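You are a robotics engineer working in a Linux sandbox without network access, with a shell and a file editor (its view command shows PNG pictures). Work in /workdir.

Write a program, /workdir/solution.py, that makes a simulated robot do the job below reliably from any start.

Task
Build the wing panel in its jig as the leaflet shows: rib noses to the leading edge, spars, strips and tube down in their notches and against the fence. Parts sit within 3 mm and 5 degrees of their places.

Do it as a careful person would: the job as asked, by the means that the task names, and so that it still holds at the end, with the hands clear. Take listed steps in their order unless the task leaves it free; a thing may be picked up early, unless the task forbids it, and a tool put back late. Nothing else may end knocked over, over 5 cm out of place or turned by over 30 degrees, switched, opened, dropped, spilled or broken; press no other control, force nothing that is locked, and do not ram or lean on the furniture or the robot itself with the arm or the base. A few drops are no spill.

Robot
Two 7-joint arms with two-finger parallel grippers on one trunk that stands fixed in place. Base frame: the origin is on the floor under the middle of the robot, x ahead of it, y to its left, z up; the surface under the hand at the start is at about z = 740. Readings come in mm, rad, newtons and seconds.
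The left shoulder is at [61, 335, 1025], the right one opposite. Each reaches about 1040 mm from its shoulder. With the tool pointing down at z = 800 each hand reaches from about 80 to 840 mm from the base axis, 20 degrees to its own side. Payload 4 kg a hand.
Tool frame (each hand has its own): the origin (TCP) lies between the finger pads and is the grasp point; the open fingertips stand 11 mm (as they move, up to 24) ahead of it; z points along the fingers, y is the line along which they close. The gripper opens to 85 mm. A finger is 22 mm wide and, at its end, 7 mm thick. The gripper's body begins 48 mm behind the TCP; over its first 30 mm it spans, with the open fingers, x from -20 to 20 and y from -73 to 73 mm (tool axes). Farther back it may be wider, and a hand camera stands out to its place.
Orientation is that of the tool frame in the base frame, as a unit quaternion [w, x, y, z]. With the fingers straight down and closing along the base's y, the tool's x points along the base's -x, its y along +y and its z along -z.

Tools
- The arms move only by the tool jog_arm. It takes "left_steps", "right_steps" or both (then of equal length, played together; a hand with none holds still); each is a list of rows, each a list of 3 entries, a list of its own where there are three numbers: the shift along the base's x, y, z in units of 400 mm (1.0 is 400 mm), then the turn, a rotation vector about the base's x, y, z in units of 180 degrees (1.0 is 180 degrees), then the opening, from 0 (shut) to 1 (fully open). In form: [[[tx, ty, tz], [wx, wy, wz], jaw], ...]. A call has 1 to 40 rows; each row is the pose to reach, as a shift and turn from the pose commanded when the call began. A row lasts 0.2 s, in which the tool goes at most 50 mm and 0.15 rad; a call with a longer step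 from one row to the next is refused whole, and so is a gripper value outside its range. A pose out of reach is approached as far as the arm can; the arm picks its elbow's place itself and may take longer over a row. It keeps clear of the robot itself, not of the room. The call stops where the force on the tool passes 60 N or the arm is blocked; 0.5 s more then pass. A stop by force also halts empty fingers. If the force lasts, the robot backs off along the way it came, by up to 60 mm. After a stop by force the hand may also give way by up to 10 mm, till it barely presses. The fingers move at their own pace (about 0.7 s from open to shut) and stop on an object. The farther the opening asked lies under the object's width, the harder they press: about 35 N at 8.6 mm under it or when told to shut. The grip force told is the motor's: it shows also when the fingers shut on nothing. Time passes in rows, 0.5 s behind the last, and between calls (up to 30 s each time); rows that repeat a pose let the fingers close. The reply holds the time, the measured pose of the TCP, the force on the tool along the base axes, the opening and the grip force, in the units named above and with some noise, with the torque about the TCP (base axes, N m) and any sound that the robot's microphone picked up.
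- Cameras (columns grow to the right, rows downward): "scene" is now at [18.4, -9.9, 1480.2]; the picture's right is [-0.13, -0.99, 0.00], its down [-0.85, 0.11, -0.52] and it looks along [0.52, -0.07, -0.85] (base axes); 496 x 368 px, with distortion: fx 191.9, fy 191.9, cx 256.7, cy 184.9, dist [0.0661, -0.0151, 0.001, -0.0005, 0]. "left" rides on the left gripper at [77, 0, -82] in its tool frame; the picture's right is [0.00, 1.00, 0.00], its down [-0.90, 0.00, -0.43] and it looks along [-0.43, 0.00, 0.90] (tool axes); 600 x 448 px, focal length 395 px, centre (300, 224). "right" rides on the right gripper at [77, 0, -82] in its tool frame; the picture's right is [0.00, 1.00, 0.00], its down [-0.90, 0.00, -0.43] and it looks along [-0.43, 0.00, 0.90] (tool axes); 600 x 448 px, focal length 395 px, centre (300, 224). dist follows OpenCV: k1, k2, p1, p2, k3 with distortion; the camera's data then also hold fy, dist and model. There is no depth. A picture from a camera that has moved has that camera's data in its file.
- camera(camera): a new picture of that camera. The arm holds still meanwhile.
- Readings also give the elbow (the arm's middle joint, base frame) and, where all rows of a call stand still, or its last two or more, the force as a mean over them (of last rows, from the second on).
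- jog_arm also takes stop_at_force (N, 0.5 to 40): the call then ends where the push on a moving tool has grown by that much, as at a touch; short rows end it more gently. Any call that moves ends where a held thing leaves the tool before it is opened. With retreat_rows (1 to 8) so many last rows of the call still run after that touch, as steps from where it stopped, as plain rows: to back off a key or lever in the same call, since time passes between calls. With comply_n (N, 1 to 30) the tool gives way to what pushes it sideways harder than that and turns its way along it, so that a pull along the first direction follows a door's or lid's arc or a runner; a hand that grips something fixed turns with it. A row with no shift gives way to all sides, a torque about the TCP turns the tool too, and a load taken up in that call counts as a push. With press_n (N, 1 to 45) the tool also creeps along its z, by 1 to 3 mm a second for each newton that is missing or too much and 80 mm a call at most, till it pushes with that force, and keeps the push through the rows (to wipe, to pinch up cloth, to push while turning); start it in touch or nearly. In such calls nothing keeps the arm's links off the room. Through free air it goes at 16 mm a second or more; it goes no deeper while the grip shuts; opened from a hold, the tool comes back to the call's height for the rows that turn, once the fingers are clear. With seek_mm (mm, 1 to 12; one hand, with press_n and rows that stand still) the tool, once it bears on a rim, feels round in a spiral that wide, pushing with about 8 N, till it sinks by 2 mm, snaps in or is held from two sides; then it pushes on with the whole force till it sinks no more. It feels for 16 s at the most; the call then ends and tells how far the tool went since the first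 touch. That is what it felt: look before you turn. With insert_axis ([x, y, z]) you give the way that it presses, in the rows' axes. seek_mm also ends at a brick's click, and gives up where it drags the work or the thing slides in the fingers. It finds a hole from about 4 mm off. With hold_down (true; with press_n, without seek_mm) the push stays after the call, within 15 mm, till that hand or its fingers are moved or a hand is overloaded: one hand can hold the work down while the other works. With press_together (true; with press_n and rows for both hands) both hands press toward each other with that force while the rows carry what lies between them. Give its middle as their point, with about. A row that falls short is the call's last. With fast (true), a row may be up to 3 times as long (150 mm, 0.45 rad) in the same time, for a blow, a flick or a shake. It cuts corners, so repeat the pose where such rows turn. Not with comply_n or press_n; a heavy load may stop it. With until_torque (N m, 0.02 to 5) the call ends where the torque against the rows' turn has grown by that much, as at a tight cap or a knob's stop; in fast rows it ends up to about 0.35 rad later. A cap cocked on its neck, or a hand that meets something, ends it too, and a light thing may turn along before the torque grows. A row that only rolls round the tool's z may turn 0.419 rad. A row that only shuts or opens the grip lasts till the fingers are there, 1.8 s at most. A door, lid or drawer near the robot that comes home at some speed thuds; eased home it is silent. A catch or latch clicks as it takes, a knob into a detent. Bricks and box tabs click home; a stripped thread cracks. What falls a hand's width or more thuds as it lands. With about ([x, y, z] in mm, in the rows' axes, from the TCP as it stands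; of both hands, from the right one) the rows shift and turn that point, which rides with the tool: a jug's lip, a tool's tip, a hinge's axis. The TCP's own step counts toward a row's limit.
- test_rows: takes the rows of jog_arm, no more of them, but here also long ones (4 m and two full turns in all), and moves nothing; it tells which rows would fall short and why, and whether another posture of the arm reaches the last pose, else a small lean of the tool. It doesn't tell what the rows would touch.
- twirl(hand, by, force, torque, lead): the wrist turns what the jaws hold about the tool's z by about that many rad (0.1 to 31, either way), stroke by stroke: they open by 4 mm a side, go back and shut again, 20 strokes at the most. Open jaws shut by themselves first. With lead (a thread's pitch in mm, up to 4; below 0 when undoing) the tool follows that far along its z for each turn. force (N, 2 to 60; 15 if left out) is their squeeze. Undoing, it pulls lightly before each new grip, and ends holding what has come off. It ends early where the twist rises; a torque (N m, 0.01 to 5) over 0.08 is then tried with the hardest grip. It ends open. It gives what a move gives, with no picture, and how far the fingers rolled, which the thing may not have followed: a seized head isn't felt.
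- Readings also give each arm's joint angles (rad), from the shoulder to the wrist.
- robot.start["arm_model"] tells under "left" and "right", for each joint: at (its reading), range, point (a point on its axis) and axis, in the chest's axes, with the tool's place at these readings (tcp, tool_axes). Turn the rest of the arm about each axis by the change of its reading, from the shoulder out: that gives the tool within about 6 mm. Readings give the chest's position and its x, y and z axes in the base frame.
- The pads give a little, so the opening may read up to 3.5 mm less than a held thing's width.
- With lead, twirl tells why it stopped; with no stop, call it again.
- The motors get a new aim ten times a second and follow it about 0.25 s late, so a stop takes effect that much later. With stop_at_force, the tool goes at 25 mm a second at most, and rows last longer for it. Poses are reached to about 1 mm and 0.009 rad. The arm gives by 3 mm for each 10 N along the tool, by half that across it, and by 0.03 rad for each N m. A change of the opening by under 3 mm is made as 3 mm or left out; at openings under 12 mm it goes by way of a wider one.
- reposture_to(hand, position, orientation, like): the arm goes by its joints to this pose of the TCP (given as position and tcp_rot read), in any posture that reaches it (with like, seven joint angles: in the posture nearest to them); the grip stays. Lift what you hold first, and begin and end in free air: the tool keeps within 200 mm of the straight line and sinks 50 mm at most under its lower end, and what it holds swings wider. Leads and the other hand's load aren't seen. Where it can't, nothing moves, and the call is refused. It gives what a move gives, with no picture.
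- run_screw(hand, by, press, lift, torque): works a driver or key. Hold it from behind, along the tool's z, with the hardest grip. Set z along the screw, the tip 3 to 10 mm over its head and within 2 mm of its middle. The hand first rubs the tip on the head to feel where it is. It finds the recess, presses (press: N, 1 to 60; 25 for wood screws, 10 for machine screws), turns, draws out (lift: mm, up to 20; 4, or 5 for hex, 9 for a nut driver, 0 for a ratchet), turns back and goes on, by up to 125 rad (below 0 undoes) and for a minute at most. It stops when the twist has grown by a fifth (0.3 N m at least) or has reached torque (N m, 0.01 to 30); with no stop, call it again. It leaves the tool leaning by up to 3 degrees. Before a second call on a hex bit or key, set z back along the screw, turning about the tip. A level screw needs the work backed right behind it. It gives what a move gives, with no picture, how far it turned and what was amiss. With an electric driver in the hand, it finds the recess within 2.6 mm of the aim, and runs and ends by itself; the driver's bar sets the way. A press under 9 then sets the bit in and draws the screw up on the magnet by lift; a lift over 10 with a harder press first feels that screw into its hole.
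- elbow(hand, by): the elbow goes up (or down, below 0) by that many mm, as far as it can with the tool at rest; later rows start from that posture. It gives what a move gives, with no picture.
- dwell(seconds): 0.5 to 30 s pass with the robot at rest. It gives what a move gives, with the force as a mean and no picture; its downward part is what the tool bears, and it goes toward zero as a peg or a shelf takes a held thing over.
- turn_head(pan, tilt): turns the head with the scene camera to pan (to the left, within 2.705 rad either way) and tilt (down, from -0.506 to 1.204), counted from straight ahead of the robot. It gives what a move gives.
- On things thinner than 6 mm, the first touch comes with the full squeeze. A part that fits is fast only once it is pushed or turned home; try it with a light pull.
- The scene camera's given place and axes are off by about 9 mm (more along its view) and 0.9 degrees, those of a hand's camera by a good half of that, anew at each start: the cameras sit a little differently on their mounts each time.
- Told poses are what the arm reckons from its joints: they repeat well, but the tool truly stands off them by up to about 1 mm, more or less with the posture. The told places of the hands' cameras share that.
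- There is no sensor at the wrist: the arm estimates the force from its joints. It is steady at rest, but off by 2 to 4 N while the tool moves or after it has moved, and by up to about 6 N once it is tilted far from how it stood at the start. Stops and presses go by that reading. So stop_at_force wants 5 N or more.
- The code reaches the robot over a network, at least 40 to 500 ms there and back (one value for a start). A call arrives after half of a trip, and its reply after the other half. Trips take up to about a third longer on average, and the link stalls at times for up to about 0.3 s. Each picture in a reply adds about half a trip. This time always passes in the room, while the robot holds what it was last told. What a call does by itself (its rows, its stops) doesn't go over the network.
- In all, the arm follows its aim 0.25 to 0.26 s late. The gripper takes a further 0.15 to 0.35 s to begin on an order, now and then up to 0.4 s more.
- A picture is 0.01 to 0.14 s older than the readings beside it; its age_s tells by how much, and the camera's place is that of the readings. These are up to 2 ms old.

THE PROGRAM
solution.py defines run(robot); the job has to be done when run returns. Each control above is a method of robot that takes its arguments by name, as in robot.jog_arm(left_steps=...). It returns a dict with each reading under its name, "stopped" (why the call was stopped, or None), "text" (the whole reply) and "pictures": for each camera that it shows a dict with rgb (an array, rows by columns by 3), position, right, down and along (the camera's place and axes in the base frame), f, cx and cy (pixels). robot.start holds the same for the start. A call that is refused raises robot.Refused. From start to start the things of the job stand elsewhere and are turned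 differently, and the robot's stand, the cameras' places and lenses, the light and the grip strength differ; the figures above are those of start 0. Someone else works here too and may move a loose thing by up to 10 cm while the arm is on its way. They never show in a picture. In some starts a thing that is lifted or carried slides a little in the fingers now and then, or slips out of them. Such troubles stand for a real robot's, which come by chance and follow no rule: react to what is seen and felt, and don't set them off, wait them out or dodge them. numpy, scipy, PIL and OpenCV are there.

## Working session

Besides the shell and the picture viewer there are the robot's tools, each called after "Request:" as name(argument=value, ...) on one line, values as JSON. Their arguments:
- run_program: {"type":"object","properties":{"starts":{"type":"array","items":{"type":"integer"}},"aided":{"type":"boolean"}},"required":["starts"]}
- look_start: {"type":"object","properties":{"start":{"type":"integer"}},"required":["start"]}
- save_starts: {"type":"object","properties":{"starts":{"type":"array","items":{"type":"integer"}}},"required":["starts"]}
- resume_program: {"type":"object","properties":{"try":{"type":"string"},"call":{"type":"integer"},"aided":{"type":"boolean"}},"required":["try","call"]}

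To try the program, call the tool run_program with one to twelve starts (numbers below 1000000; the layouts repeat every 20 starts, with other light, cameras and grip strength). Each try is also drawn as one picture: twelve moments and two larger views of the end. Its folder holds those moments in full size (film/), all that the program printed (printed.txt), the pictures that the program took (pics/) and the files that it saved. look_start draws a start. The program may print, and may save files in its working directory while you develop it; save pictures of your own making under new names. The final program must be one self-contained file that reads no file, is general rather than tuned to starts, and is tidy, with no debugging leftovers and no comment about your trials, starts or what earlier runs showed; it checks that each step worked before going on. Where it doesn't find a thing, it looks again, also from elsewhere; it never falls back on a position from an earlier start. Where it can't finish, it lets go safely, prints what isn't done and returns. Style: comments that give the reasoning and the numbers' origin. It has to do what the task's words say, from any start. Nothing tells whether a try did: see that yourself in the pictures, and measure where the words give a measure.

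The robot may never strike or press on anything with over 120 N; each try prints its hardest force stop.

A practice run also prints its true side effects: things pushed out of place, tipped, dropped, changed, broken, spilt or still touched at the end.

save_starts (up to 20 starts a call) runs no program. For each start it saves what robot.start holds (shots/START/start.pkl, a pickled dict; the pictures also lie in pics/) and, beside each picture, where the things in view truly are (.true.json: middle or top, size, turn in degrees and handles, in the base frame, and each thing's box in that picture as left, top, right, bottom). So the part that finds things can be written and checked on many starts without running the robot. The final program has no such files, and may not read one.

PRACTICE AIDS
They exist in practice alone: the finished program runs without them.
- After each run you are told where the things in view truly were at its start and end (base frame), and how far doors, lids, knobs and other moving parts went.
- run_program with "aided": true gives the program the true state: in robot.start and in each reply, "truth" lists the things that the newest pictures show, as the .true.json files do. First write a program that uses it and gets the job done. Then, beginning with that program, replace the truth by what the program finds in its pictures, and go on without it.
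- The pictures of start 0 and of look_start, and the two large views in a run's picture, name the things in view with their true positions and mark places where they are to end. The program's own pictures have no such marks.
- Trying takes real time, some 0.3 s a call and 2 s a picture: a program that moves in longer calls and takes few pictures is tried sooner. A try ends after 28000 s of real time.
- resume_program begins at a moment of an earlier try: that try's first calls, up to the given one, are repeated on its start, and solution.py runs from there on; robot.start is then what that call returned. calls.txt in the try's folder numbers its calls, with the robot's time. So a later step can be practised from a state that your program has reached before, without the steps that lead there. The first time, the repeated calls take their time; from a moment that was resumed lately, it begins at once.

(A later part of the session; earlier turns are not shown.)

```bash
cd /workdir && sed -n 330,660p src/g_build.py
```

```text
            arm.go(arm.aim.shifted(-27 * pose.R[:, 0]), pace=3, stop=8)

    def pick(self, part, pose):
        for _ in range(7):
            arm, pose, grip = self.choose_grip(part, pose)
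            self.park(self.other(arm))
            if arm.side != part.stock.side:
                arm.swing((pose @ grip.over).shifted((0, 0, FLYING)))
            arm.fly(pose @ grip.over, jaw=grip.opening)
            # Someone may have moved it meanwhile.
            seen, clear = self.last_look(arm, part, pose, grip)
            if clear < 0.35:
                raise Trouble("it no longer lies where it was")
            pose, turned = seen, seen.R[:, 0] @ pose.R[:, 0] < 0
            if not turned:
                self.tried.append((arm, pose(grip.point)))
                if self.clasp(arm, part, pose, grip):
                    self.tried.pop()
                    return arm.load
                if grip.flat and not self.shoved:
                    self.shove(arm, pose, grip)
                    raise Trouble("it lay too near another rib")
        raise Trouble("the fingers meet something on the way to it")

    def meeting(self, load, grip):
        """A pose of the part above the jig at which both hands have their grips, and the swivel
        of each elbow for it; None if there is none."""
        tools = {load.arm.side: load.held.inv, self.other(load.arm).side: grip.tool}
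        left, right = (tools[side]((0, 0, -WRIST)) for side in ("left", "right"))
        middle = (load.grip.point + grip.point) / 2
        # Each wrist goes to its own side, and both above the part.
        axes = Rotation.align_vectors([left - right, (left + right) / 2 - middle + grip.up],
                                      [(0, 1, 0), (0, 0, 1)], [np.inf, 1])[0].as_matrix()
        where = load.arm.jig.inv((470, 0, load.arm.jig.p[2] + 200))
        for yaw, pitch in sorted(((yaw, pitch) for yaw in range(-40, 41, 20)
                                  for pitch in range(-180, 180, 15)), key=np.linalg.norm):
            pose = Pose(where, turn("yz", (pitch, yaw))) @ Pose(middle, axes).inv
            swivels = {side: next((swivel for swivel in (SWIVEL, 30, 5, 80) if all(
                self.arms[side].posture(pose @ tool @ Pose((0, 0, -back)), swivel) is not None
                for back in (0, 100))), None) for side, tool in tools.items()}
            if None not in swivels.values() and pose(load.part.solid.corners)[:, 2].min() > 90:
                return pose, swivels
        return None

    def plan_hand_over(self, load):
        """The other hand's grip and their meeting. The part's own hand takes it as it goes in; the
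        other hand takes it so that the own hand can do that next."""
        part = load.part
        finals = [Grip(part, spot_, 0, hand, lean) for spot_ in part.spots for hand in (0, 180)
                  for lean in sorted(range(-44, 45, 4), key=abs)]
        finals = [grip for grip in finals if self.fits_place(part, grip)]
        giving_back = load.arm.side != part.stock.side
        between = (Grip(part, spot_, 0, hand, lean) for lean in (60, -60, 30, -30)
                   for spot_ in part.holds for hand in (0, 180))
        for grip in finals if giving_back else between:
            if grip.clears(load.grip) and (giving_back or any(f.clears(grip) for f in finals)):
                meeting = self.meeting(load, grip)
                if meeting:
                    return grip, *meeting
        raise Trouble("the hands cannot pass it between them")

    def hand_over(self, load):
        """Passes the part to the other hand, to right it after a fall."""
        giver, taker, part = load.arm, self.other(load.arm), load.part
        if load.grip.flat:
            # The rib tapers, so it may have swung round as the fingers shut.
            seen, clear = fit_solid([giver.look()], part.solid, load.pose,
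                                    part.doubt(3, 2, yaw=12, side=90), load.grip.point)
            if clear[0] > 0.4:
                load.held = giver.pose.inv @ seen
        grip, pose, swivels = self.plan_hand_over(load)
        load.raise_to(FLYING + 30)
        giver.swing(pose @ load.held.inv @ Pose((0, 0, -80)), swivels[giver.side])
        taker.grip(grip.opening + 6)
        taker.swing(pose @ grip.away, swivels[taker.side])
        giver.move(pose @ load.held.inv, pace=20)
        try:
            taker.move(load.pose @ grip.over, pace=10, stop=8)
            seen, clear = self.last_look(taker, part, load.pose, grip)
            plain = clear > 0.4 and part.distance(seen, load.pose) < 10
            taken = self.clasp(taker, part, seen if plain else load.pose, grip)
            if taken is None:
                raise Trouble("the hands are in each other's way")
        except Trouble:
            taker.grip(grip.opening)
            taker.go(pose @ grip.over, pose @ grip.away, pace=10)
            self.park(taker)
            raise
        taken.origin = load.origin
        load.release()
        giver.move(taken.pose @ load.grip.over, taken.pose @ load.grip.away, pace=15)
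        self.park(giver)
        if taken.ready:
            taker.swing(level(-40, part.place.p[1], FLYING + 30) @ taken.held.inv)
        return taken

    def put_back(self, load):
        """Sets the part down where it came from. If this hand cannot, it lays it on the table
        before the board, with the fingers about upright."""
        arm, solid, pose = load.arm, load.part.solid, load.origin
        self.park(self.other(arm))
        if (pose @ load.held.inv).R[2, 2] > -0.7 or not arm.reaches(pose @ load.held.inv):
            yaw, lean, roll = hand_angles(arm.aim.R)
            pose = Pose(R=hand_axes(yaw, *np.clip((lean, roll), -15, 15))) @ load.held
            x, y, _ = pose(solid.spine.p)
            pose = pose.shifted((-180 - x, 100 * arm.sign - y, -BOARD - pose(solid.corners)[:, 2].min()))
        goal = pose @ load.held.inv
        load.raise_to(CARRY)
        arm.move(goal.shifted((0, 0, CARRY + BOARD)), pace=30)
        arm.settle(goal.shifted((0, 0, 30)))
        arm.go(goal.shifted((0, 0, -1)), pace=3, stop=8)

    def let_go(self):
        """Frees the hands after some trouble. Returns where a part left them, if one did."""
        left_at = None
        for arm in self.arms.values():
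            if arm.load:
                with suppress(Trouble):
                    arm.mind_load()
                    self.put_back(arm.load)
                left_at, arm.load = arm.load.pose, None
            if arm.jaw == 0:
                arm.grip(arm.width + 5)
            if arm.aim.p[2] < FLYING:
                arm.go(arm.aim.shifted((0, 0, FLYING - arm.aim.p[2])), pace=10)
        return left_at

    # -- Putting it in --------------------------------------------------------------------------

    def obstacles(self):
        return FIXTURES + [(part.place, part.solid) for part in self.placed]

    def fingers(self, arm):
        tool = self.local[arm.side].inv @ arm.pose
        return [(tool, block(*box)) for box in finger_boxes(arm.width)]

    def side_view(self, arm, part, pose):
        """A picture of the part at that pose over the jig, from aslant on the arm's side."""
        # A hand that points far along its forearm cannot turn freely, so aim short of the part.
        short, offset, yaw = (((-70, -40), (-160, -110, 270), 0) if part.stick else
                              ((0, 100 * arm.sign), (-40, 100 * arm.sign, 230), 180))
        view = arm.look_at(pose((*short, 8)), np.array(offset, float), yaw, pose(part.solid.corners))
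        # In such postures the camera points up to half a degree off. The printed lines tell how,
        # until the ribs and edges hide them; by then each kind of view has been taken.
        told = view.camera
        earlier = [(np.linalg.norm(told.gap(old) * np.repeat((1, 5), 3)), skew)
                   for old_arm, old, skew in self.skews if old_arm is arm]
        view.camera = told.nudged(min(earlier, key=lambda e: e[0], default=(0, np.zeros(6)))[1])
        if len(self.placed) < 10:
            covers = [(at, solid.box) for at, solid in self.obstacles() + [(pose, part.solid)]]
            jig, share = fit_jig(view, Pose(), covers, (7, 4, 2), (3.0, 0.5))
            if share > 0.7:
                view.camera = jig.inv @ view.camera
                self.skews.append((arm, told, told.gap(view.camera)))
        return view

    def feel_fence(self, load):
        """Touches the fence with the stick's end, behind the ribs, to learn where that end is."""
        arm, part = load.arm, load.part

        def at(y, z):
            return self.local[arm.side] @ level(-90, part.place.p[1] + y, z) @ load.held.inv

        arm.move(Pose((at(-9, CARRY).p[0], *arm.aim.p[1:]), arm.aim.R), at(-9, CARRY), pace=30)
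        arm.settle(at(-9, HOVER))
        arm.move(at(-9, 28), pace=5, stop=8)
        if not arm.go(at(9, 28), pace=0.6, stop=5):
            raise Trouble("its end did not meet the fence")
        error = -(part.place.inv @ self.local[arm.side].inv @ load.pose).p[1]
        load.held = load.held @ Pose((0, error, 0))
        arm.move(at(-3, 28), at(-3, HOVER), pace=12)
        # A finger has 7.5 mm to spare on either side between two ribs.
        if abs(error) > 6:
            raise Trouble("it is held too near a rib's station")

    def measure(self, load):
        """With the part hovering over its place, finds how it sits in the fingers and where the
        jig is. The hand's own camera looks along the part and cannot tell whether it has slid
        down or tipped, so the other hand looks from the side."""
        arm, part = load.arm, load.part
        local = self.local[arm.side]
        # Farther forward, it would be seen against the bare table, which has its colour.
        hover = level(min(part.place.p[0], 27), part.place.p[1], HOVER)
        arm.settle(local @ hover @ load.held.inv, 0.15)
        side = self.side_view(self.other(arm), part, hover)
        own = arm.look()
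        covers = [(at, solid.box) for at, solid in self.obstacles() + [(load.pose, part.solid)]]
        jig, share = fit_jig(own, local, covers)
        # The arm is not off by more than 1 mm and 0.3 degrees; then too few lines were in view.
        if share > 0.75 and np.all(np.abs(Pose().gap(jig)) < np.repeat((1.0, 0.3), 3)):
            under = hover.p * (1, 1, 0)
            x, y, z = jig(under)
            # Along a stick, the fence has been felt already.
            y = local(under)[1] if part.stick else y
            local = self.local[arm.side] = level(x, y, z, jig.yaw) @ Pose(-under)
        pose, clear = fit_solid([side], part.solid, local.inv @ load.pose,
                                part.doubt(along=0 if part.stick else 4, up=9, pitch=5), load.grip.point,
                                self.obstacles() + self.fingers(arm))
        if wrong_wood(side, part.kind, pose):
            self.failed.append(load.origin)
            raise Trouble("the rib that it holds is of the other wood")
        pose = local @ pose if clear[0] > 0.35 else load.pose
        doubt = part.doubt(along=0 if part.stick else 3, across=2.5, yaw=1)
        pose, clear = fit_solid([own], part.solid, pose, doubt, load.grip.point)
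        load.held = arm.pose.inv @ pose
        if part.kind != "tip":
            load.steady(clear[0])

    def lower(self, load):
        """Lowers the part into its place. Returns how far above its goal it stopped."""
        arm, part = load.arm, load.part
        local = self.local[arm.side]
        x, y, seat = part.place.p

        def at(z, aside=0.0):
            # A stick passes the fence's top 2 mm off and closes up to it on the way down. The
            # fence was felt about half a millimetre early, as the hand gives way after a touch.
            back = 2.2 * (z - seat) / (44 - seat) - 0.4 if part.stick else 0.0
            return local @ level(x + aside, y - back, z) @ load.held.inv

        tips = load.held.inv([(-11, 0, FINGERTIP), (11, 0, FINGERTIP)])[:, 2].min()
        goal = max(seat, part.floor - tips)
        aside = detour = 0.0
        if part.kind in ("leading", "trailing"):
            # An edge that grazed a rib's end would tip the rib out. So it comes down outboard, onto
            # the horns of its saddles, and closes in from there.
            aside, detour = 3.0 * np.sign(x), seat + 1
        elif part.rib and any(done.kind == "leading" for done in self.placed):
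            # A rib that goes back in between the edges first passes the top of the taller one.
            aside, detour = -1.5, seat + 11.5
        arm.settle(at(44, aside), 0.25 if part.rib else 0.12)
        if aside:
            touched = arm.go(at(detour, aside), pace=2.5, stop=6)
            height = (local.inv @ load.pose).p[2]
            if height > seat + 13:
                return height - goal
            arm.move(at(height + (1.5 if touched else 0), 0.2))
        # Go on till it is felt to sit, even if that is deeper than the pictures said.
        arm.go(at(max(seat - 10, part.floor - tips)), pace=2.5, stop=8)
        return (local.inv @ load.pose).p[2] - goal

    def insert(self, load):
        for _ in range(3):
            if load.part.stick:
                self.feel_fence(load)
            else:
                load.arm.move(level(*load.part.place.p[:2], load.part.carry) @ load.held.inv, pace=30)
            self.measure(load)
            # A part that misses its slots stands on their rims, 7 mm or more too high.
            if self.lower(load) < 4:
                return load.release()
            load.raise_to(load.part.carry)
        raise Trouble("it does not go into its place")

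    def seated(self, part):
        """Whether a look from the side shows the part down in its place."""
        arm = self.arms["right"]
        self.park(self.other(arm))
        view = self.side_view(arm, part, part.place)
        # Edges of the jig run near by, so a pose farther off has to show clearly better.
        close, wide = (fit_solid([view], part.solid, part.place, part.doubt(3, up=up, pitch=pitch),
                                 others=self.obstacles()) for up, pitch in ((2.5, 0.5), (9, 3)))
        pose, clear = wide if wide[1][0] > close[1][0] + 0.1 else close
        # A rib shows by its notches. This view sets sticks up to 2 mm short of the fence.
        return (clear[int(part.rib)] > 0.4 and abs(pose.p[2] - part.place.p[2]) < 2.3
                and part.distance(pose, part.place) < 3.5)

    # -- The whole job --------------------------------------------------------------------------

    def install(self, part, near=None):
        self.tried, self.failed, self.shoved = [], [], False
        for attempt in range(ATTEMPTS):
            try:
                near = self.find(part, near)
                # The first look may have been a poor one, or it may have fallen into its place.
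                # A hunt is up to 1.5 mm off, so one that stays near the limit gets the benefit.
                if part.distance(near, part.place) < 2.3 + 0.25 * attempt:
                    return
                self.failed.append(near)
                load = self.pick(part, near)
                self.failed.pop()
                load.raise_to(part.carry)
                while not load.ready:
                    load = self.hand_over(load)
                self.insert(load)
                if self.seated(part):
                    return
                near = part.place
            except (Trouble, self.robot.Refused) as trouble:
                print(f"{part.name}: {trouble}")
                near = self.let_go() or near
        raise Trouble(f"the {part.name} could not be put in")

    def check_ribs(self):
        """The ribs weigh next to nothing, so the edges may have unseated one. It can be put back as
        long as nothing lies on it."""
        for rib in [part for part in self.placed if part.rib]:
            self.placed.remove(rib)
            if not self.seated(rib):
                self.install(rib, rib.place)
            self.placed.append(rib)

    def build(self):
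        self.prepare()
        for part in self.parts:
            self.install(part)
            self.placed.append(part)
            if part.kind == "trailing":
                self.check_ribs()


def run(robot):
    builder = Builder(robot)
    try:
        builder.build()
    except (Trouble, robot.Refused) as trouble:
        missing = [part.name for part in builder.parts if part not in builder.placed]
        print(f"Stopped: {trouble}. Not done: {', '.join(missing)}.")
    for arm in builder.arms.values():
        with suppress(Trouble):
            builder.park(arm)
```

```bash
cd /workdir && cat ev.py t66.py lg2.py | head -120; cat dev.py
```

```text
from tl import *
import sys,re
def final(r):
    J=Pose(*[v for v in r.views if v['side']=='left'][-1]['jig']); T=[c['truth'] for c in r.calls if c['truth']]
    if not T: return 'no truth'
    T=max(T[-25:][::-1],key=len); bad=[]; worst=0
    E={}
    for p in leaflet():
        c=p.place((p.solid.box[0]+p.solid.box[1])/2); C=[t for t in T if KIND.get(t['name'])==p.kind]
        if not C:
            if p.kind!='tip': bad.append(p.name+'?')
            continue
        t=min(C,key=lambda t:np.linalg.norm(J.inv(t['centre'])-c)); E[p.name]=(J.inv(t['centre'])-c,t,p)
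    off=np.median([e[0] for e in E.values()],0)
    for n,(d,t,p) in E.items():
        d=d-off; y=wrap(t['yaw']+90-J.yaw); y=y if p.keyed else (y+90)%180-90
        if p.kind=='tip': continue
        if np.linalg.norm(d)>2.4 or abs(y)>2 or t['tilt']>2: bad.append(f"{n}{np.round(d,0)}y{y:.0f}t{t['tilt']}")
        else: worst=max(worst,np.linalg.norm(d))
    return f"worst {worst:.1f} "+('OK' if not bad else 'BAD '+' '.join(bad))
def events(r):
    out=[]; last={}
    for c in r.calls:
        rep=c['rep']
        if not c['truth'] or c['call']!='jog_arm' or c['part'] not in PARTS: continue
        p=PARTS[c['part']]; s=p.stock.side
        if c['step'] not in('pick','feel_fence','measure','insert','lower') or rep[s+'_gripper_force']<5: last.pop(s,None); continue
        w,x,y,z=rep[s+'_tcp_rot']; H=Pose(rep[s+'_position'],Rotation.from_quat((x,y,z,w)).as_matrix())
        C=[t for t in c['truth'] if KIND.get(t['name'])==p.kind]
        if not C: continue
        t=min(C,key=lambda t:np.linalg.norm(H((0,0,20))-t['centre'])); rel=H.inv(t['centre'])
        if s in last and np.linalg.norm(rel-last[s])>2.2: out.append(f"{c['n']}:{c['part']}/{c['step']}{np.round(rel-last[s]).astype(int)}t{t['tilt']}w{rep[s+'_width']}")
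        last[s]=rel
    return out
if __name__=='__main__':
  for r in runs(sys.argv[1]):
    L=open(f'runs/{r.name}/log.txt').read().split('\n')
    print(r.name,L[-2],final(r))
    e=events(r)
    if e: print('   slides',' '.join(e[:12]))
    for l in [l for l in L if re.match('PRINT|CRASH|.*SOUND|.* j7',l)][:int(sys.argv[2]) if len(sys.argv)>2 else 6]: print('   ',l[:150])
from tl import *
import sys,collections
E=collections.defaultdict(list); TL=collections.defaultdict(list)
for pat in sys.argv[1:]:
  for f in sorted(glob.glob(f'runs/{pat}/data.pkl')):
    r=Run(f.split('/')[-2])
    if len(r.views)<50: continue
    J=Pose(*[v for v in r.views if v['side']=='left'][-1]['jig']); T=[c['truth'] for c in r.calls if c['truth']]
    if not T: continue
    T=max(T[-25:][::-1],key=len); D={}
    for p in leaflet():
        c=p.place((p.solid.box[0]+p.solid.box[1])/2); C=[t for t in T if KIND.get(t['name'])==p.kind]
        if not C: continue
        t=min(C,key=lambda t:np.linalg.norm(J.inv(t['centre'])-c)); d=J.inv(t['centre'])-c
        if np.linalg.norm(d)<6: D[p.name]=d; TL[p.name].append(t['tilt'])
    R=[d for n,d in D.items() if n.startswith('rib')]
    if len(R)<9: continue
    for n,d in D.items(): E[n].append(d-np.mean(R,0))
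for n,d in E.items(): d=np.array(d); print(n,len(d),d.mean(0),d.std(0),'ymin/max',d[:,1].min().round(1),d[:,1].max().round(1),'tilt',np.bincount(np.array(TL[n],int)))
import sys,glob,re
# only the steps that were not plain
for f in sorted(glob.glob(f'/workdir/runs/{sys.argv[1]}/log.txt')):
    blocks=re.split(r'\n(?=\d+s call )',open(f).read()); print('==',f.split('/')[-2])
    for b in blocks:
        if re.search('PRINT|UNSEATED|BLOCKED|CRASH',b) or b.count('   lower ')>1:
            L=[re.sub(r'\s+',' ',l).replace('[ ','[').strip() for l in b.split('\n') if not re.match(r'\s*(fit|jig|spot|examine|fence|STOP|TROUBLE|cal|refine|strays|j7|REFUSED|grip|TILT|PRINT.*slipped)',l)]
            L=[re.sub(r'^(lower \d+ \S+) \[.*?\] \[.*?\] \S+',r'\1',re.sub(r'^clasp (\d+ \S+).*',r'clasp \1',re.sub(r'^(PLAN \d+).*',r'\1',re.sub(r'^PRINT [^:]*:','!',l)))) for l in L if l]
            print(' | '.join(L)[:int(sys.argv[2]) if len(sys.argv)>2 else 600])


# ---- development logging (not part of the final program) ----
import pickle, traceback, time
np.set_printoptions(precision=2,suppress=True,linewidth=200)
_f=open('log.txt','w'); _D={'views':[],'fits':[],'calls':[]}; _S={'part':None,'step':'','t':0,'truth':None,'b':None,'all':{},'rel':None}
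def log(*a): _f.write(' '.join(map(str,a))+'\n'); _f.flush()
_print=print
def print(*a): _print(*a); log('PRINT',*a)
_KIND={'plywood rib':'ply','balsa rib':'balsa','trailing edge':'trailing','leading edge':'leading','carbon strip':'strip','spruce spar':'spar','brass joiner tube':'tube','wing tip':'tip'}
def _call(r,k,kw): return getattr(r,k)(**kw)
class _Robot:
    def __init__(s,r): s._r=r; s.start=r.start; s.Refused=r.Refused; s.n=0
    def __getattr__(s,k):
        def call(**kw):
            try: rep=_call(s._r,k,kw); s.n+=1
            except s.Refused as e: log('   REFUSED',s.n,_S['step'],k,str(e)[:130]); raise
            _S['t']=rep.get('time',_S['t']); T=rep.get('truth'); T=T['things'] if isinstance(T,dict) else T
            if T is not None: _S['truth']=T
            if k=='camera': _S['pic']=rep['pictures'][kw['camera']]
            _D['calls'].append(dict(n=s.n,call=k,part=_S['part'],step=_S['step'],truth=T,kw=kw,rep={q:v for q,v in rep.items() if q not in('pictures','truth','text')}))
            if rep.get('stopped'): log('    STOP',s.n,_S['step'],str(rep['stopped']).split('): ')[-1][:40])
            for line in rep.get('text','').split('\n'):
                if 'sound' in line.lower() or 'thud' in line.lower(): log('    SOUND',s.n,line[:100])
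            return rep
        return call
def _near(arm,kind,P):
    if not _S['truth']: return ''
    S=SOLIDS[kind]; W=arm.jig@P; c=W((S.box[0]+S.box[1])/2)
    t=min([t for t in _S['truth'] if _KIND.get(t['name'])==kind],key=lambda t:np.linalg.norm(t['centre']-c),default=None)
    return '' if t is None else f"T{np.round((t['centre']-c)@W.R,1)} y{wrap(t['yaw']+90-W.yaw):.0f} t{t['tilt']}"
_look=Arm.look
def look(arm):
    _S['arm']=arm; v=_look(arm); p=dict(_S['pic']); p['rgb']=cv2.imencode('.png',np.asarray(p['rgb']))[1]; v.n=len(_D['views']); v.arm=arm
    j7=np.degrees(arm.reply[arm.side+'_joint angles'][6]); miss=np.abs(arm.pose.gap(arm.aim)).max()
    if abs(j7)>160 or miss>2: log('   j7',round(j7),round(arm.twist(arm.pose)[0]),hand_angles(arm.pose.R),miss)
    _D['views'].append(dict(n=arm.robot.n,part=_S['part'],step=_S['step'],side=arm.side,pic=p,jig=(arm.jig.p,arm.jig.R),tool=(arm.pose.p,arm.pose.R),width=arm.width,mount=arm.mount,gains=arm.gains,truth=_S['truth'],q=arm.reply[arm.side+'_joint angles'],elbow=arm.reply[arm.side+'_elbow'],twist=arm.twist(arm.pose)[0]))
    return v
Arm.look=look
_fit=fit_solid
def fit_solid(views,solid,pose,doubt,pivot=(0,0,0),others=(),**kw):
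    out=_fit(views,solid,pose,doubt,pivot,others,**kw); P,sh=out[:2]; kind=[k for k in SOLIDS if SOLIDS[k] is solid][0]
    _D['fits'].append(dict(part=_S['part'],step=_S['step'],views=[v.n for v in views],cams=[(v.camera.p,v.camera.R) for v in views],kind=kind,start=(pose.p,pose.R),doubt=doubt,pivot=pivot,pose=(P.p,P.R),share=sh,others=[(a.p,a.R,s.outline,s.half,s.frame.p,s.frame.R) for a,s in others]))
    if _S['step'] not in('examine','find','install'): log('   fit',_S['step'],[v.n for v in views],(pose@Pose(pivot)).gap(P@Pose(pivot)),sh,_near(views[-1].arm,kind,P))
    return out
_fj=fit_jig
def fit_jig(view,jig,covers=(),*a,**kw):
    J,s=_fj(view,jig,covers,*a,**kw)
    if covers: log('   jig',view.n,Pose().gap(J),round(s,2))
    return J,s
_cal=calibrate
def calibrate(views):
    m,j,e=_cal(views); log('cal',m,j.p,round(j.yaw,2),round(e,2)); return m,j,e
_spot=spot
def spot(view,kind,*a,**kw):
    F=_spot(view,kind,*a,**kw); log('   spot',view.n,kind,[(round(s,2),*np.round([*P.p[:2],P.yaw]).astype(int).tolist()) for s,P in F]); return F
def _show(P): return np.round([*P.p,*Rotation.from_matrix(P.R).as_euler('ZYX',degrees=True)]).astype(int).tolist()
_fs=find_strays
def find_strays(clues,solid,known):
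    t=time.process_time(); F=_fs(clues,solid,known); views=[c.view for c in clues]; kind=[k for k in SOLIDS if SOLIDS[k] is solid][0]
    _D.setdefault('hunts',[]).append(dict(views=[v.n for v in views],kind=kind,known=known,found=[(s,P.p,P.R) for s,P in F],part=_S['part']))
    log('   strays',views[0].n,round(time.process_time()-t),[(round(s,2),_show(P),_near(views[0].arm,kind,P)) for s,P in F[:2]]); return F
_rs=refine_stray
def refine_stray(clues,solid,pose):
    s,P=_rs(clues,solid,pose); views=[c.view for c in clues]; kind=[k for k in SOLIDS if SOLIDS[k] is solid][0]
    _D.setdefault('refines',[]).append(dict(views=[v.n for v in views],kind=kind,start=(pose.p,pose.R),found=(s,P.p,P.R),part=_S['part']))
    log('   refine',views[0].n,round(s,2),_show(P),_near(views[0].arm,kind,P)); return s,P
_ins=Builder.inspect
def inspect(b,*a):
    for c,P in _ins(b,*a):
        log('   inspect',round(c,2),_show(P),_near(a[0],a[1].kind,P)); yield c,P
Builder.inspect=inspect
def _wrap(name):
    f=getattr(Builder,name)
    def g(b,*a,**kw):
        old=_S['step']; _S['step']=name; k=len(_D['fits']); nv=len(_D['views'])
        if name=='install': _S['part']=a[0].name; log(f"{_S['t']:.0f}s call {b.robot.n}",a[0].name)
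        if name=='check_ribs': _S['part']='check'; log(f"{_S['t']:.0f}s call {b.robot.n}",'check')
        if name=='feel_fence': h=a[0].held
        try: r=f(b,*a,**kw)
        except Trouble as e: log('   TROUBLE',b.robot.n,name,e); raise
        finally: _S['step']=old
        if name=='examine': log('   examine',len(_D['views'])-1,round(r[1],2),[round(float(f['share'].sum()),2) for f in _D['fits'][k:]],a[2].gap(r[0]),_near(a[0],a[1].kind,r[0]))
        if name=='choose_grip': log('   grip',r[0].side,'side',r[2].side,hand_angles((r[1]@r[2].tool).R).round(),r[2].point.round())
        if name=='find' and (a[1] is not None or len(_D['views'])-nv>2): log('   FIND',b.robot.n,_show(r),_near(_S['arm'],a[0].kind,r))
        if name=='plan_hand_over': log('   PLAN',b.robot.n,r[0].point.round(),hand_angles((r[1]@a[0].held.inv).R).round(),hand_angles((r[1]@r[0].tool).R).round(),r[2])
        if name=='clasp': log('' if r else 'BLOCKED','   clasp',b.robot.n,a[0].width,(a[2]@a[3].tool).gap(a[0].pose)[:3].round(1),a[0].reply[a[0].side+'_contact_force'])
        if name=='seated' and not r: log('   UNSEATED',a[0].name)
        if name=='feel_fence': log('   fence',h.gap(a[0].held)[1].round(2))
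        if name=='lower':
            arm,part=a[0].arm,a[0].part; P=b.local[arm.side].inv@a[0].pose
            log('   lower',b.robot.n,round(r,2),part.place.gap(P),arm.reply[arm.side+'_contact_force'],arm.width,_near(arm,part.kind,a[0].pose))
        return r
    setattr(Builder,name,g)
for _n in [n for n in vars(Builder) if n[0]!='_' and n not in('other','park','obstacles','fingers','side_view','build','look_across','free','fits_place','meeting','hunt','locate','inspect')]: _wrap(_n)
_run=run
def run(robot):
    try: _run(_Robot(robot))
    except Exception: log('CRASH',[l.strip()[-40:] for l in traceback.format_exc().split('\n') if 'File' in l and ', in g' not in l][-4:],traceback.format_exc().split('\n')[-2]); _print(traceback.format_exc()[-80:])
    finally:
        log('end',_S['t']); pickle.dump(_D,open('data.pkl','wb'))
```

```bash
cd /workdir && python ev.py '027*' 3; python t66.py '027*'; python lg2.py '027*' 700
```

```text
027_start130 end 1316.7 worst 1.0 OK
027_start131 end 1309.6 worst 1.2 OK
027_start132 end 1311.4 worst 1.1 OK
027_start133 end 1432.6 worst 0.9 BAD leading edge[ 0. -2.  1.]y0t0 top spar[ 0. -4.  0.]y0t0
027_start134 end 2126.7 worst 1.0 OK
    PRINT wing tip: the fingers shut to 30.3 mm, not 27.4
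    PRINT wing tip: the hands cannot pass it between them
027_start135 end 1530.5 worst 1.1 OK
027_start136 end 1887.7 worst 1.0 OK
    PRINT wing tip: the fingers shut to 14.5 mm, not 12.0
    PRINT wing tip: it slipped out of the fingers
027_start137 end 1298.0 worst 1.4 OK
027_start138 end 1735.7 worst 1.2 BAD lower spar[-0. -3.  1.]y-0t0
   slides 112:lower spar/lower[ 2  0 26]t0w0.0
    PRINT lower spar: it slipped out of the fingers
    PRINT lower spar: it slipped out of the fingers
    PRINT wing tip: it slipped out of the fingers
027_start139 end 1649.3 worst 1.4 OK
    PRINT rib 8: it slipped out of the fingers
    PRINT wing tip: it no longer lies where it was
027_start141 end 1666.9 worst 1.3 OK
   slides 101:rib 1/measure[3 1 1]t0w3.2 102:rib 1/measure[-4 -1  0]t0w3.2 104:rib 1/measure[ 5  0 -1]t0w3.2 105:rib 1/measure[-4 -1  3]t0w3.2 106:rib 1/measure[ 1  1 -3]t0w3.2
    PRINT rib 1: the rib that it holds is of the other wood
    PRINT rib 2: the rib that it holds is of the other wood
027_start142 end 1542.0 worst 1.4 OK
    PRINT rib 7: it slipped out of the fingers
    PRINT trailing edge: it slipped out of the fingers
       j7 -164 134 [-135.09  -24.48   15.35] 0.759003440861818
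lower spar 12 [-0.18 -0.75  0.73] [0.29 0.54 0.06] ymin/max -2.5 -0.5 tilt [12]
rib 1 12 [ 0.06 -0.06 -0.02] [0.23 0.07 0.06] ymin/max -0.2 0.0 tilt [12]
rib 2 12 [ 0.11  0.03 -0.02] [0.25 0.23 0.06] ymin/max -0.1 0.8 tilt [12]
rib 3 12 [ 0.06 -0.06 -0.02] [0.26 0.07 0.06] ymin/max -0.2 0.0 tilt [12]
rib 4 12 [-0.06  0.11 -0.02] [0.2  0.35 0.06] ymin/max -0.2 0.9 tilt [12]
rib 5 12 [ 0.06  0.03 -0.02] [0.18 0.27 0.06] ymin/max -0.2 0.9 tilt [12]
rib 6 12 [ 0.02 -0.06 -0.02] [0.16 0.07 0.06] ymin/max -0.2 0.0 tilt [12]
rib 7 12 [-0.02  0.03 -0.02] [0.14 0.23 0.06] ymin/max -0.1 0.8 tilt [12]
rib 8 12 [-0.06  0.03  0.06] [0.15 0.27 0.21] ymin/max -0.2 0.9 tilt [11  1]
rib 9 12 [-0.18 -0.06  0.06] [0.31 0.07 0.21] ymin/max -0.2 0.0 tilt [11  0  1]
leading edge 12 [ 0.32 -0.81  0.73] [0.4  0.5  0.06] ymin/max -2.4 -0.4 tilt [12]
trailing edge 12 [-0.18 -0.46  0.23] [0.29 0.13 0.06] ymin/max -0.6 -0.2 tilt [12]
joiner tube 12 [ 0.1  -0.55  0.73] [0.36 0.07 0.06] ymin/max -0.7 -0.5 tilt [12]
top spar 12 [ 0.07 -0.92  0.03] [0.36 1.07 0.06] ymin/max -4.5 -0.5 tilt [12]
front strip 12 [ 0.15 -0.61  0.43] [0.5  0.1  0.06] ymin/max -0.8 -0.4 tilt [12]
rear strip 12 [-0.02 -0.52  0.43] [0.22 0.09 0.06] ymin/max -0.7 -0.4 tilt [12]
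== 027_start130
1001s call 496 wing tip | BLOCKED clasp 508 41.2 [1.6 0.2 -32.5] [-0.2, 0.9, 1.0] | clasp 515 26.7 | lower 528 0.0
== 027_start131
== 027_start132
== 027_start133
== 027_start134
1034s call 503 wing tip | clasp 517 26.6 | lower 527 3.2 | UNSEATED wing tip | inspect 1.0 [-5, -178, 26, -1, 0, -34] | FIND 555 [-5, -178, 26, -1, 0, -34] | ! the fingers shut to 30.3 mm, not 27.4 | inspect 0.83 [-4, -178, 25, -1, 0, -33] | inspect 0.95 [-4, -178, 25, -1, 0, -33] | inspect 1.08 [-4, -178, 26, -1, 0, -33] | inspect 0.94 [-4, -178, 25, -1, 0, -33] | inspect 0.96 [-4, -178, 26, -1, 0, -33] | FIND 672 [-4, -178, 26, -1, 0, -33] | clasp 678 11.8 | ! the hands cannot pass it between them | inspect 0.91 [-171, -102, 17, -3, -10, -89] | inspect 0.69 [-163, -104, 20, -3, -8, -94] | inspect 0.4 [-181, -88, 45, 178, 17, -82] | inspect 1.07 [-171, -102, 17, -3, -10, -90] | FIND 770 [-1
== 027_start135
969s call 482 joiner tube | FIND 498 [-180, 118, -12, 41, 0, 0] T[-1.2 -1.2 -1. ] y180 t0 | clasp 504 8.0 | lower 518 0.9 T[0.2 -2.9 -1.7] y-180 t1 | UNSEATED joiner tube | inspect 1.32 [-1, 116, 22, 180, -2, 0] T[-0.8 2.5 -0.7] y0 t0 | FIND 547 [-1, 116, 22, 180, -2, 0] T[-0.8 2.5 -0.7] y0 t0
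== 027_start136
1025s call 504 wing tip | clasp 517 27.2 | lower 529 3.79 | UNSEATED wing tip | inspect 1.28 [0, -181, 24, -1, 0, -39] | FIND 557 [0, -181, 24, -1, 0, -39] | ! the fingers shut to 14.5 mm, not 12.0 | inspect 1.23 [0, -181, 24, 0, -2, -45] | inspect 1.26 [0, -181, 24, 0, -1, -45] | inspect 1.2 [0, -181, 24, 0, -2, -45] | inspect 1.21 [0, -181, 24, 0, -1, -45] | FIND 676 [0, -181, 24, 0, -1, -45] | clasp 682 12.0 | PLAN 684 | clasp 697 20.8 | PLAN 701 | inspect 1.19 [-200, -77, -12, -62, 0, -1] | FIND 727 [-200, -77, -12, -62, 0, -1] | clasp 733 27.2 | lower 754 0.1
== 027_start137
== 027_start138
150s call 49 lower spar | clasp 61 8.0 | inspect 1.43 [-128, 20, 0, 16, 2, -4] T[0.7 -0.6 0.6] y-0 t5 | FIND 88 [-128, 20, 0, 16, 2, -4] T[0.7 -0.6 0.6] y-0 t5 | clasp 94 8.0 | inspect 1.42 [27, -1, 9, 0, 2, 0] T[1.1 -1.2 0.3] y-0 t0 | FIND 137 [27, -1, 9, 0, 2, 0] T[1.1 -1.2 0.3] y-0 t0
1313s call 547 wing tip | clasp 559 26.9 | inspect 1.03 [-154, -211, -13, 84, 0, 1] | FIND 587 [-154, -211, -13, 84, 0, 1] | clasp 593 26.9 | lower 603 0.54
== 027_start139
678s call 297 rib 8 | clasp 309 2.7 | inspect 0.57 [-148, -363, -3, 100, 0, 72] T[32.5 -5.9 66.9] y-90 t0 | inspect 0.63 [-149, -356, -3, -80, 0, -29] T[-25.9 59.1 39.6] y90 t0 | inspect 0.57 [-149, -359, -3, 100, 0, 79] T[28.7 2.9 67. ] y-90 t0 | FIND 368 [-75, -318, 3, 10, 0, 0] T[-1.3 1.3 -1. ] y-0 t0 | clasp 374 2.7 | lower 384 -0.15 T[-1.3 0.9 -1.6] y0 t0
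1273s call 558 wing tip | ! it no longer lies where it was | FIND 575 [-145, -31, -12, 80, 0, 0] | clasp 581 27.4 | lower 597 0.81
== 027_start141
193s call 84 rib 1 | clasp 96 2.9 | ! the rib that it holds is of the other wood | FIND 127 [-123, -332, 3, -2, 0, 0] T[-0.5 0.7 -0.5] y-0 t0 | clasp 133 2.9 | lower 146 -0.13 T[-1.1 -0.1 -1.1] y-0 t0
323s call 153 rib 2 | FIND 165 [-121, -287, 3, -1, 0, 0] T[-0.8 24.1 -0.5] y-1 t0 | clasp 171 2.9 | ! the rib that it holds is of the other wood | FIND 194 [-125, -401, 3, -2, 0, 0] T[-0.4 0.7 -0.5] y-0 t0 | clasp 200 2.9 | lower 212 0.84 T[-1.2 0.1 -2.9] y0 t0
1194s call 604 wing tip | FIND 613 [-181, -90, -12, -79, 0, 0] | clasp 619 26.8 | lower 629 3.95 | UNSEATED wing tip | inspect 1.17 [-4, -182, 27, 0, 0, -1] | FIND 657 [-4, -182, 27, 0, 0, -1] | clasp 663 27.2 | lower 680 2.26
1377s call 687 top spar | clasp 700 8.0 | lower 723 1.54 T[-1.6 -2.3 -1.7] y-0 t0 | UNSEATED top spar | inspect 1.35 [26, 1, 28, -180, -3, 0] T[1. 1.7 0.4] y180 t0 | FIND 752 [26, 1, 28, -180, -3, 0] T[1. 1.7 0.4] y180 t0
== 027_start142
543s call 274 rib 7 | clasp 286 2.7 | inspect 1.29 [-47, -287, 13, 3, 0, 90] T[-0.7 -0.6 -0.8] y-6 t90 | FIND 314 [-47, -287, 13, 3, 0, 90] T[-0.7 -0.6 -0.8] y-6 t90 | clasp 322 13.9 | PLAN 325 | clasp 338 2.7 | lower 354 0.05 T[0. -0.1 -0.2] y-0 t0
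835s call 420 leading edge | FIND 430 [-40, 337, 0, -92, 0, 0] T[-0.7 -1.3 -0.4] y-0 t0 | clasp 436 11.9 | lower 453 4.11 T[1.3 -0.1 -2.1] y-0 t1 | lower 471 4.18 T[0.9 0.2 -3.3] y-0 t1 | lower 492 2.3 T[1. 0.5 -2.4] y-0 t1
969s call 499 trailing edge | clasp 512 24.8 | inspect 1.27 [-157, 91, -6, 15, -6, -2] T[-1.3 0.8 -0.1] y0 t7 | FIND 539 [-157, 91, -6, 15, -6, -2] T[-1.3 0.8 -0.1] y0 t7 | clasp 545 24.8 | lower 563 0.73 T[-1.2 0.4 -0.1] y-0 t2
```

```bash
cd /workdir && awk '/leading edge/{p=1} p' runs/027_start133/log.txt | cut -c1-200 | head -120
```

```text
833s call 371 leading edge
   spot 78 leading [(0.49, -32, 350, 95), (0.39, -34, 390, 94), (0.17, 148, 358, 90)]
   examine 79 1.44 [0.94, 1.44, 0.53, 0.92] [-0.24  0.86  0.    0.    0.   -0.17] T[1.  1.2 0.1] y0 t0
   grip left side 0 [-175.   -0.    0.] [ 0. 20.  9.]
   fit last_look [80] [0.31 0.   0.   0.   0.   0.05] [0.83 0.  ] T[0.7 1.2 0.1] y0 t0
   fit last_look [80] [0.36 0.   0.   0.   0.   0.04] [0.38 0.  ] T[-1.1 -1.2  0.1] y-180 t0
    clasp 384 12.1 [-0.6  0.4 -0.3] [0.6, 0.5, 0.7]
    STOP 390 feel_fence the force on the tool changed by as much
   fence 3.4
   jig 82 [ 0.02 -0.05 -0.02 -0.09  0.   -0.02] 1.0
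   fit measure [81] [ 0.    0.    1.25  0.01 -0.    0.  ] [0.72 0.13] T[ 1.2 -2.6 -1.8] y-0 t0
   fit measure [82] [ 0.95  0.    0.    0.   -0.    0.03] [0.73 0.  ] T[-0.4 -2.4 -1. ] y-0 t0
    STOP 402 lower the force on the tool changed by as much
    STOP 404 lower the force on the tool changed by as much
   lower 404 1.5 [ 0.39  0.24  1.5  -0.09  0.   -0.32] [-0.1, 0.9, 0.5] 12.1 T[-0.7 -2.  -1. ] y0 t1
   fit seated [83] [ 0.   -2.08  1.58  0.32  0.    0.  ] [0.6  0.64] T[ 0.4  0.1 -1.9] y-0 t0
   fit seated [83] [ 0.   -2.08  1.58  0.32  0.    0.  ] [0.6  0.64] T[ 0.4  0.1 -1.9] y-0 t0
916s call 411 trailing edge
   spot 84 trailing [(0.58, -36, 392, 95), (0.15, 136, 406, 95), (0.09, 168, 428, 107)]
   examine 85 1.45 [0.65, 1.45, 0.48, 0.44] [-0.21  0.73  0.    0.    0.   -0.23] T[ 0.9  0.4 -0.4] y0 t0
   grip left side 0 [-175.   -0.    0.] [ 0. 20.  5.]
   fit last_look [86] [0.05 0.   0.   0.   0.   0.09] [0.8 0. ] T[ 0.8  0.4 -0.4] y0 t0
    clasp 424 24.8 [-0.1 -0.3  0.3] [0.1, -0.9, 2.1]
    STOP 430 feel_fence the force on the tool changed by as much
   fence 1.0
   jig 88 [-0.03 -0.13 -0.29 -0.02 -0.01 -0.01] 1.0
   fit measure [87] [ 0.   -0.    0.99  0.01 -0.   -0.  ] [0.51 0.43] T[ 0.9  0.2 -1.4] y-0 t0
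   fit measure [88] [ 1.11 -0.01  0.    0.    0.    0.01] [0.53 0.  ] T[-0.8  0.1 -0.3] y-0 t0
    STOP 440 lower the force on the tool changed by as much
    STOP 442 lower the force on the tool changed by as much
   lower 442 1.68 [ 0.29  0.33  1.68  0.04 -0.08 -0.02] [0.6, 0.9, 1.1] 24.8 T[-1.  -0.3 -0.4] y0 t0
   fit seated [89] [ 0.   -0.27  1.49  0.06  0.    0.  ] [0.61 0.68] T[-0.1  0.3 -2.3] y-0 t0
   fit seated [89] [ 0.   -0.27  1.49  0.06  0.    0.  ] [0.61 0.68] T[-0.1  0.3 -2.3] y-0 t0
1000s call 449 check
   fit seated [90] [-0.23  0.    0.11  0.   -0.01  0.  ] [0.67 0.56] T[ 0.2  0.5 -1.2] y-0 t0
   fit seated [90] [-0.23  0.    0.11  0.   -0.01  0.  ] [0.67 0.56] T[ 0.2  0.5 -1.2] y-0 t0
   fit seated [91] [-0.57  0.    0.26  0.    0.31  0.  ] [0.35 0.48] T[ 0.5  0.5 -1.4] y-0 t0
   fit seated [91] [-0.28  0.   -0.74  0.   -0.3   0.  ] [0.44 0.5 ] T[ 0.3  0.5 -0.4] y-0 t0
   fit seated [92] [-0.75  0.    0.38  0.    0.43  0.  ] [0.36 0.47] T[ 0.6  0.5 -1.5] y-0 t0
   fit seated [92] [-0.75  0.    0.38  0.    0.45  0.  ] [0.36 0.47] T[ 0.6  0.5 -1.5] y-0 t0
   fit seated [93] [-0.18  0.   -0.24  0.    0.2   0.  ] [0.66 0.56] T[ 0.   0.5 -0.9] y-0 t0
   fit seated [93] [-0.18  0.   -0.24  0.    0.2   0.  ] [0.66 0.56] T[ 0.   0.5 -0.9] y-0 t0
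   fit seated [94] [-0.06  0.   -0.64  0.    0.15  0.  ] [0.67 0.56] T[-0.1  0.5 -0.5] y-0 t0
   fit seated [94] [-0.07  0.   -0.64  0.    0.15  0.  ] [0.67 0.55] T[-0.1  0.5 -0.5] y-0 t0
   fit seated [95] [ 0.01  0.   -0.02  0.   -0.03  0.  ] [0.63 0.57] T[-0.1  0.5 -1.1] y-0 t0
   fit seated [95] [ 0.01  0.   -0.02  0.   -0.03  0.  ] [0.63 0.57] T[-0.1  0.5 -1.1] y-0 t0
   fit seated [96] [-0.18  0.   -0.38  0.    0.    0.  ] [0.65 0.49] T[ 0.   0.5 -0.7] y-0 t0
   fit seated [96] [-0.18  0.   -0.38  0.    0.    0.  ] [0.65 0.49] T[ 0.   0.5 -0.7] y-0 t0
   fit seated [97] [-0.23  0.   -0.73  0.    0.05  0.  ] [0.66 0.55] T[ 0.   0.5 -0.4] y-0 t0
   fit seated [97] [-0.25  0.   -0.73  0.    0.03  0.  ] [0.65 0.52] T[ 0.1  0.5 -0.4] y-0 t0
   fit seated [98] [-0.38  0.    0.4   0.    0.02  0.  ] [0.61 0.51] T[ 0.2  0.5 -1.5] y-0 t0
   fit seated [98] [-0.38  0.    0.4   0.    0.02  0.  ] [0.61 0.51] T[ 0.2  0.5 -1.5] y-0 t0
1045s call 476 joiner tube
   spot 99 tube [(0.31, -190, 62, 66), (0.02, -136, 42, 78), (0.0, -98, 6, 177)]
   examine 100 1.42 [0.82, 1.42] [-0.43 -1.33  0.    0.    0.   -1.06] T[-0.   1.   0.4] y0 t0
   grip left side 0 [155.  -0.   0.] [  0. -16.  10.]
   fit last_look [101] [ 0.28 -0.    0.    0.    0.   -0.06] [0.91 0.6 ] T[-0.3  1.   0.4] y0 t0
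    clasp 489 8.1 [-0.5  0.1 -0.2] [0.6, 2.8, 0.3]
    STOP 495 feel_fence the force on the tool changed by as much
   fence 1.47
   jig 103 [-0.09 -0.55 -0.11  0.33  0.13  0.06] 0.99
   fit measure [102] [ 0.    0.    0.34 -1.    0.    0.  ] [0.61 0.33] T[ 0.5 -0.3 -0.4] y-0 t0
   fit measure [103] [ 0.21  0.   -0.   -0.    0.   -0.27] [0.66 0.3 ] T[-0.6 -0.2  0.7] y0 t0
    STOP 503 lower the force on the tool changed by as much
   lower 503 1.05 [ 0.1  -0.17  1.05 -0.04 -0.08  0.04] [-0.9, -0.8, 3.5] 8.1 T[-1.   0.3  0.7] y0 t1
   fit seated [104] [ 0.   -0.93  1.06  0.06  0.    0.  ] [0.53 0.58] T[-0.   0.9 -1.4] y-0 t0
   fit seated [104] [ 0.   -0.92  1.06  0.09  0.    0.  ] [0.53 0.58] T[-0.   0.9 -1.4] y-0 t0
1119s call 510 wing tip
   spot 105 tip [(0.51, -232, -178, -90), (0.13, -86, -474, 180), (0.04, -240, -70, 105)]
   examine 106 1.24 [1.24] [1.5  0.27 0.   0.   0.   1.15] 
   grip right side 0 [-89.  -0.   0.] [-64.   1.  12.]
   fit last_look [107] [0.21 0.04 0.   0.   0.   0.04] [0.92 0.52] 
    clasp 522 26.7 [-0.2  0.1  0.5] [0.5, -1.1, -0.6]
   jig 109 [-0.2  -0.05 -0.34 -0.11  0.06 -0.01] 1.0
   fit measure [108] [-0.54  0.    0.6   0.    1.02 -0.  ] [0.84 0.84] 
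   fit measure [109] [ 0.86 -0.57 -0.    0.   -0.    0.88] [0.78 0.24] 
   lower 535 -0.2 [ 0.07  0.2  13.79  0.12  0.09 -0.06] [0.4, 0.9, 0.4] 26.7 
   fit seated [110] [-0.05  0.    0.55  0.   -0.38  0.  ] [0.84 0.35] 
   fit seated [110] [-0.07  0.    0.55  0.   -0.38  0.  ] [0.84 0.34] 
1194s call 542 top spar
   spot 111 spar [(0.49, -26, 290, 95), (0.14, 146, 302, 92), (0.09, 174, 314, 99)]
   examine 112 1.39 [0.99, 1.39] [-1.1   1.66  0.    0.    0.   -0.18] T[0.9 0.4 0.1] y0 t0
   grip left side 0 [-175.   -0.    0.] [ 0. 20.  6.]
   fit last_look [113] [0.59 0.   0.   0.   0.   0.02] [0.82 0.  ] T[0.3 0.4 0.1] y0 t0
    clasp 555 8.1 [-0.   0.1  0.3] [-0.8, -0.4, 1.6]
    STOP 562 feel_fence the force on the tool changed by as much
   fence 5.36
   jig 115 [-0.29 -0.74  0.73 -0.53  0.09  0.03] 1.0
   fit measure [114] [ 0.    0.    0.17 -0.44  0.   -0.  ] [0.69 0.26] T[ 1.  -3.6 -1.9] y0 t0
   fit measure [115] [ 0.77 -0.    0.    0.    0.    0.15] [0.68 0.  ] T[-0.5 -3.5 -0.8] y0 t0
    STOP 570 lower the force on the tool changed by as much
   lower 570 0.58 [ 0.78  0.08  0.58 -0.27  0.    0.  ] [-0.8, -0.1, 0.5] 8.1 T[-0.5 -4.   0.5] y0 t0
   fit seated [116] [ 0.    1.03  0.25 -0.16  0.    0.  ] [0.67 0.58] T[-0.1 -5.  -1.3] y-0 t0
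   fit seated [116] [ 0.    1.03  0.24 -0.16  0.    0.  ] [0.67 0.58] T[-0.1 -5.  -1.3] y-0 t0
1265s call 577 front strip
   spot 117 strip [(0.32, -28, 260, 95), (0.32, -30, 318, 95), (0.06, 144, 276, 96)]
   examine 118 1.21 [0.91, 1.21] [-0.44 -3.76  0.    0.    0.   -0.19] T[0.9 1.8 0.1] y0 t0
   grip left side 0 [-175.   -0.    0.] [ 0. 20.  6.]
   fit last_look [119] [0.46 0.   0.   0.   0.   0.08] [0.73 0.  ] T[0.4 1.8 0.1] y0 t0
    clasp 590 5.9 [ 0.   0.1 -0.1] [-0.3, -1.4, 0.0]
    STOP 596 feel_fence the force on the tool changed by as much
   fence 2.02
   jig 121 [-0.12 -0.1  -0.01 -0.04  0.05  0.01] 1.0
   fit measure [120] [ 0.    0.   -3.94  0.09  0.    0.  ] [0.51 0.06] T[1.1 0.1 3.6] y0 t0
   fit measure [121] [ 0.68 -0.   -0.    0.    0.    0.12] [0.73 0.  ] T[-0.2  0.2  4.4] y0 t0
    STOP 606 lower the force on the tool changed by as much
   lower 606 -4.0 [ 1.13  0.1  -4.   -0.02 -0.32  0.09] [0.5, -0.7, 0.2] 5.9 T[-0.8  0.1  4.2] y-0 t0
   fit seated [122] [ 0.   -1.34 -0.28  0.11  0.    0.  ] [0.55 0.74] T[-0.1  1.3 -0.4] y-0 t0
   fit seated [122] [  0.    -2.39 -12.4   -0.06   0.     0.  ] [0.49 0.98] T[-0.1  2.3 11.7] y-0 t0
1345s call 613 rear strip
   spot 123 strip [(0.38, -28, 318, 95), (0.06, 144, 334, 96), (0.03, 174, 328, 91)]
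   examine 124 1.22 [0.79, 1.22] [-0.15  1.73  0.    0.    0.   -0.21] T[1.  1.3 0.1] y0 t0
   grip left side 0 [-175.   -0.    0.] [ 0. 20.  6.]
   fit last_look [125] [0.33 0.   0.   0.   0.   0.12] [0.74 0.  ] T[0.7 1.3 0.1] y0 t0
    clasp 626 5.9 [-0.   0.1 -0.3] [-1.0, -1.6, -0.2]
    STOP 632 feel_fence the force on the tool changed by as much
   fence 1.49
   jig 127 [ 0.15 -0.01 -0.15 -0.09  0.07 -0.01] 1.0
   fit measure [126] [ 0.    0.    0.36 -0.06 -0.    0.  ] [0.42 0.1 ] T[ 1.  -0.1 -1.1] y0 t0
   fit measure [127] [ 0.63 -0.   -0.   -0.   -0.    0.25] [0.63 0.  ] T[-0.6  0.  -0.2] y-0 t0
```

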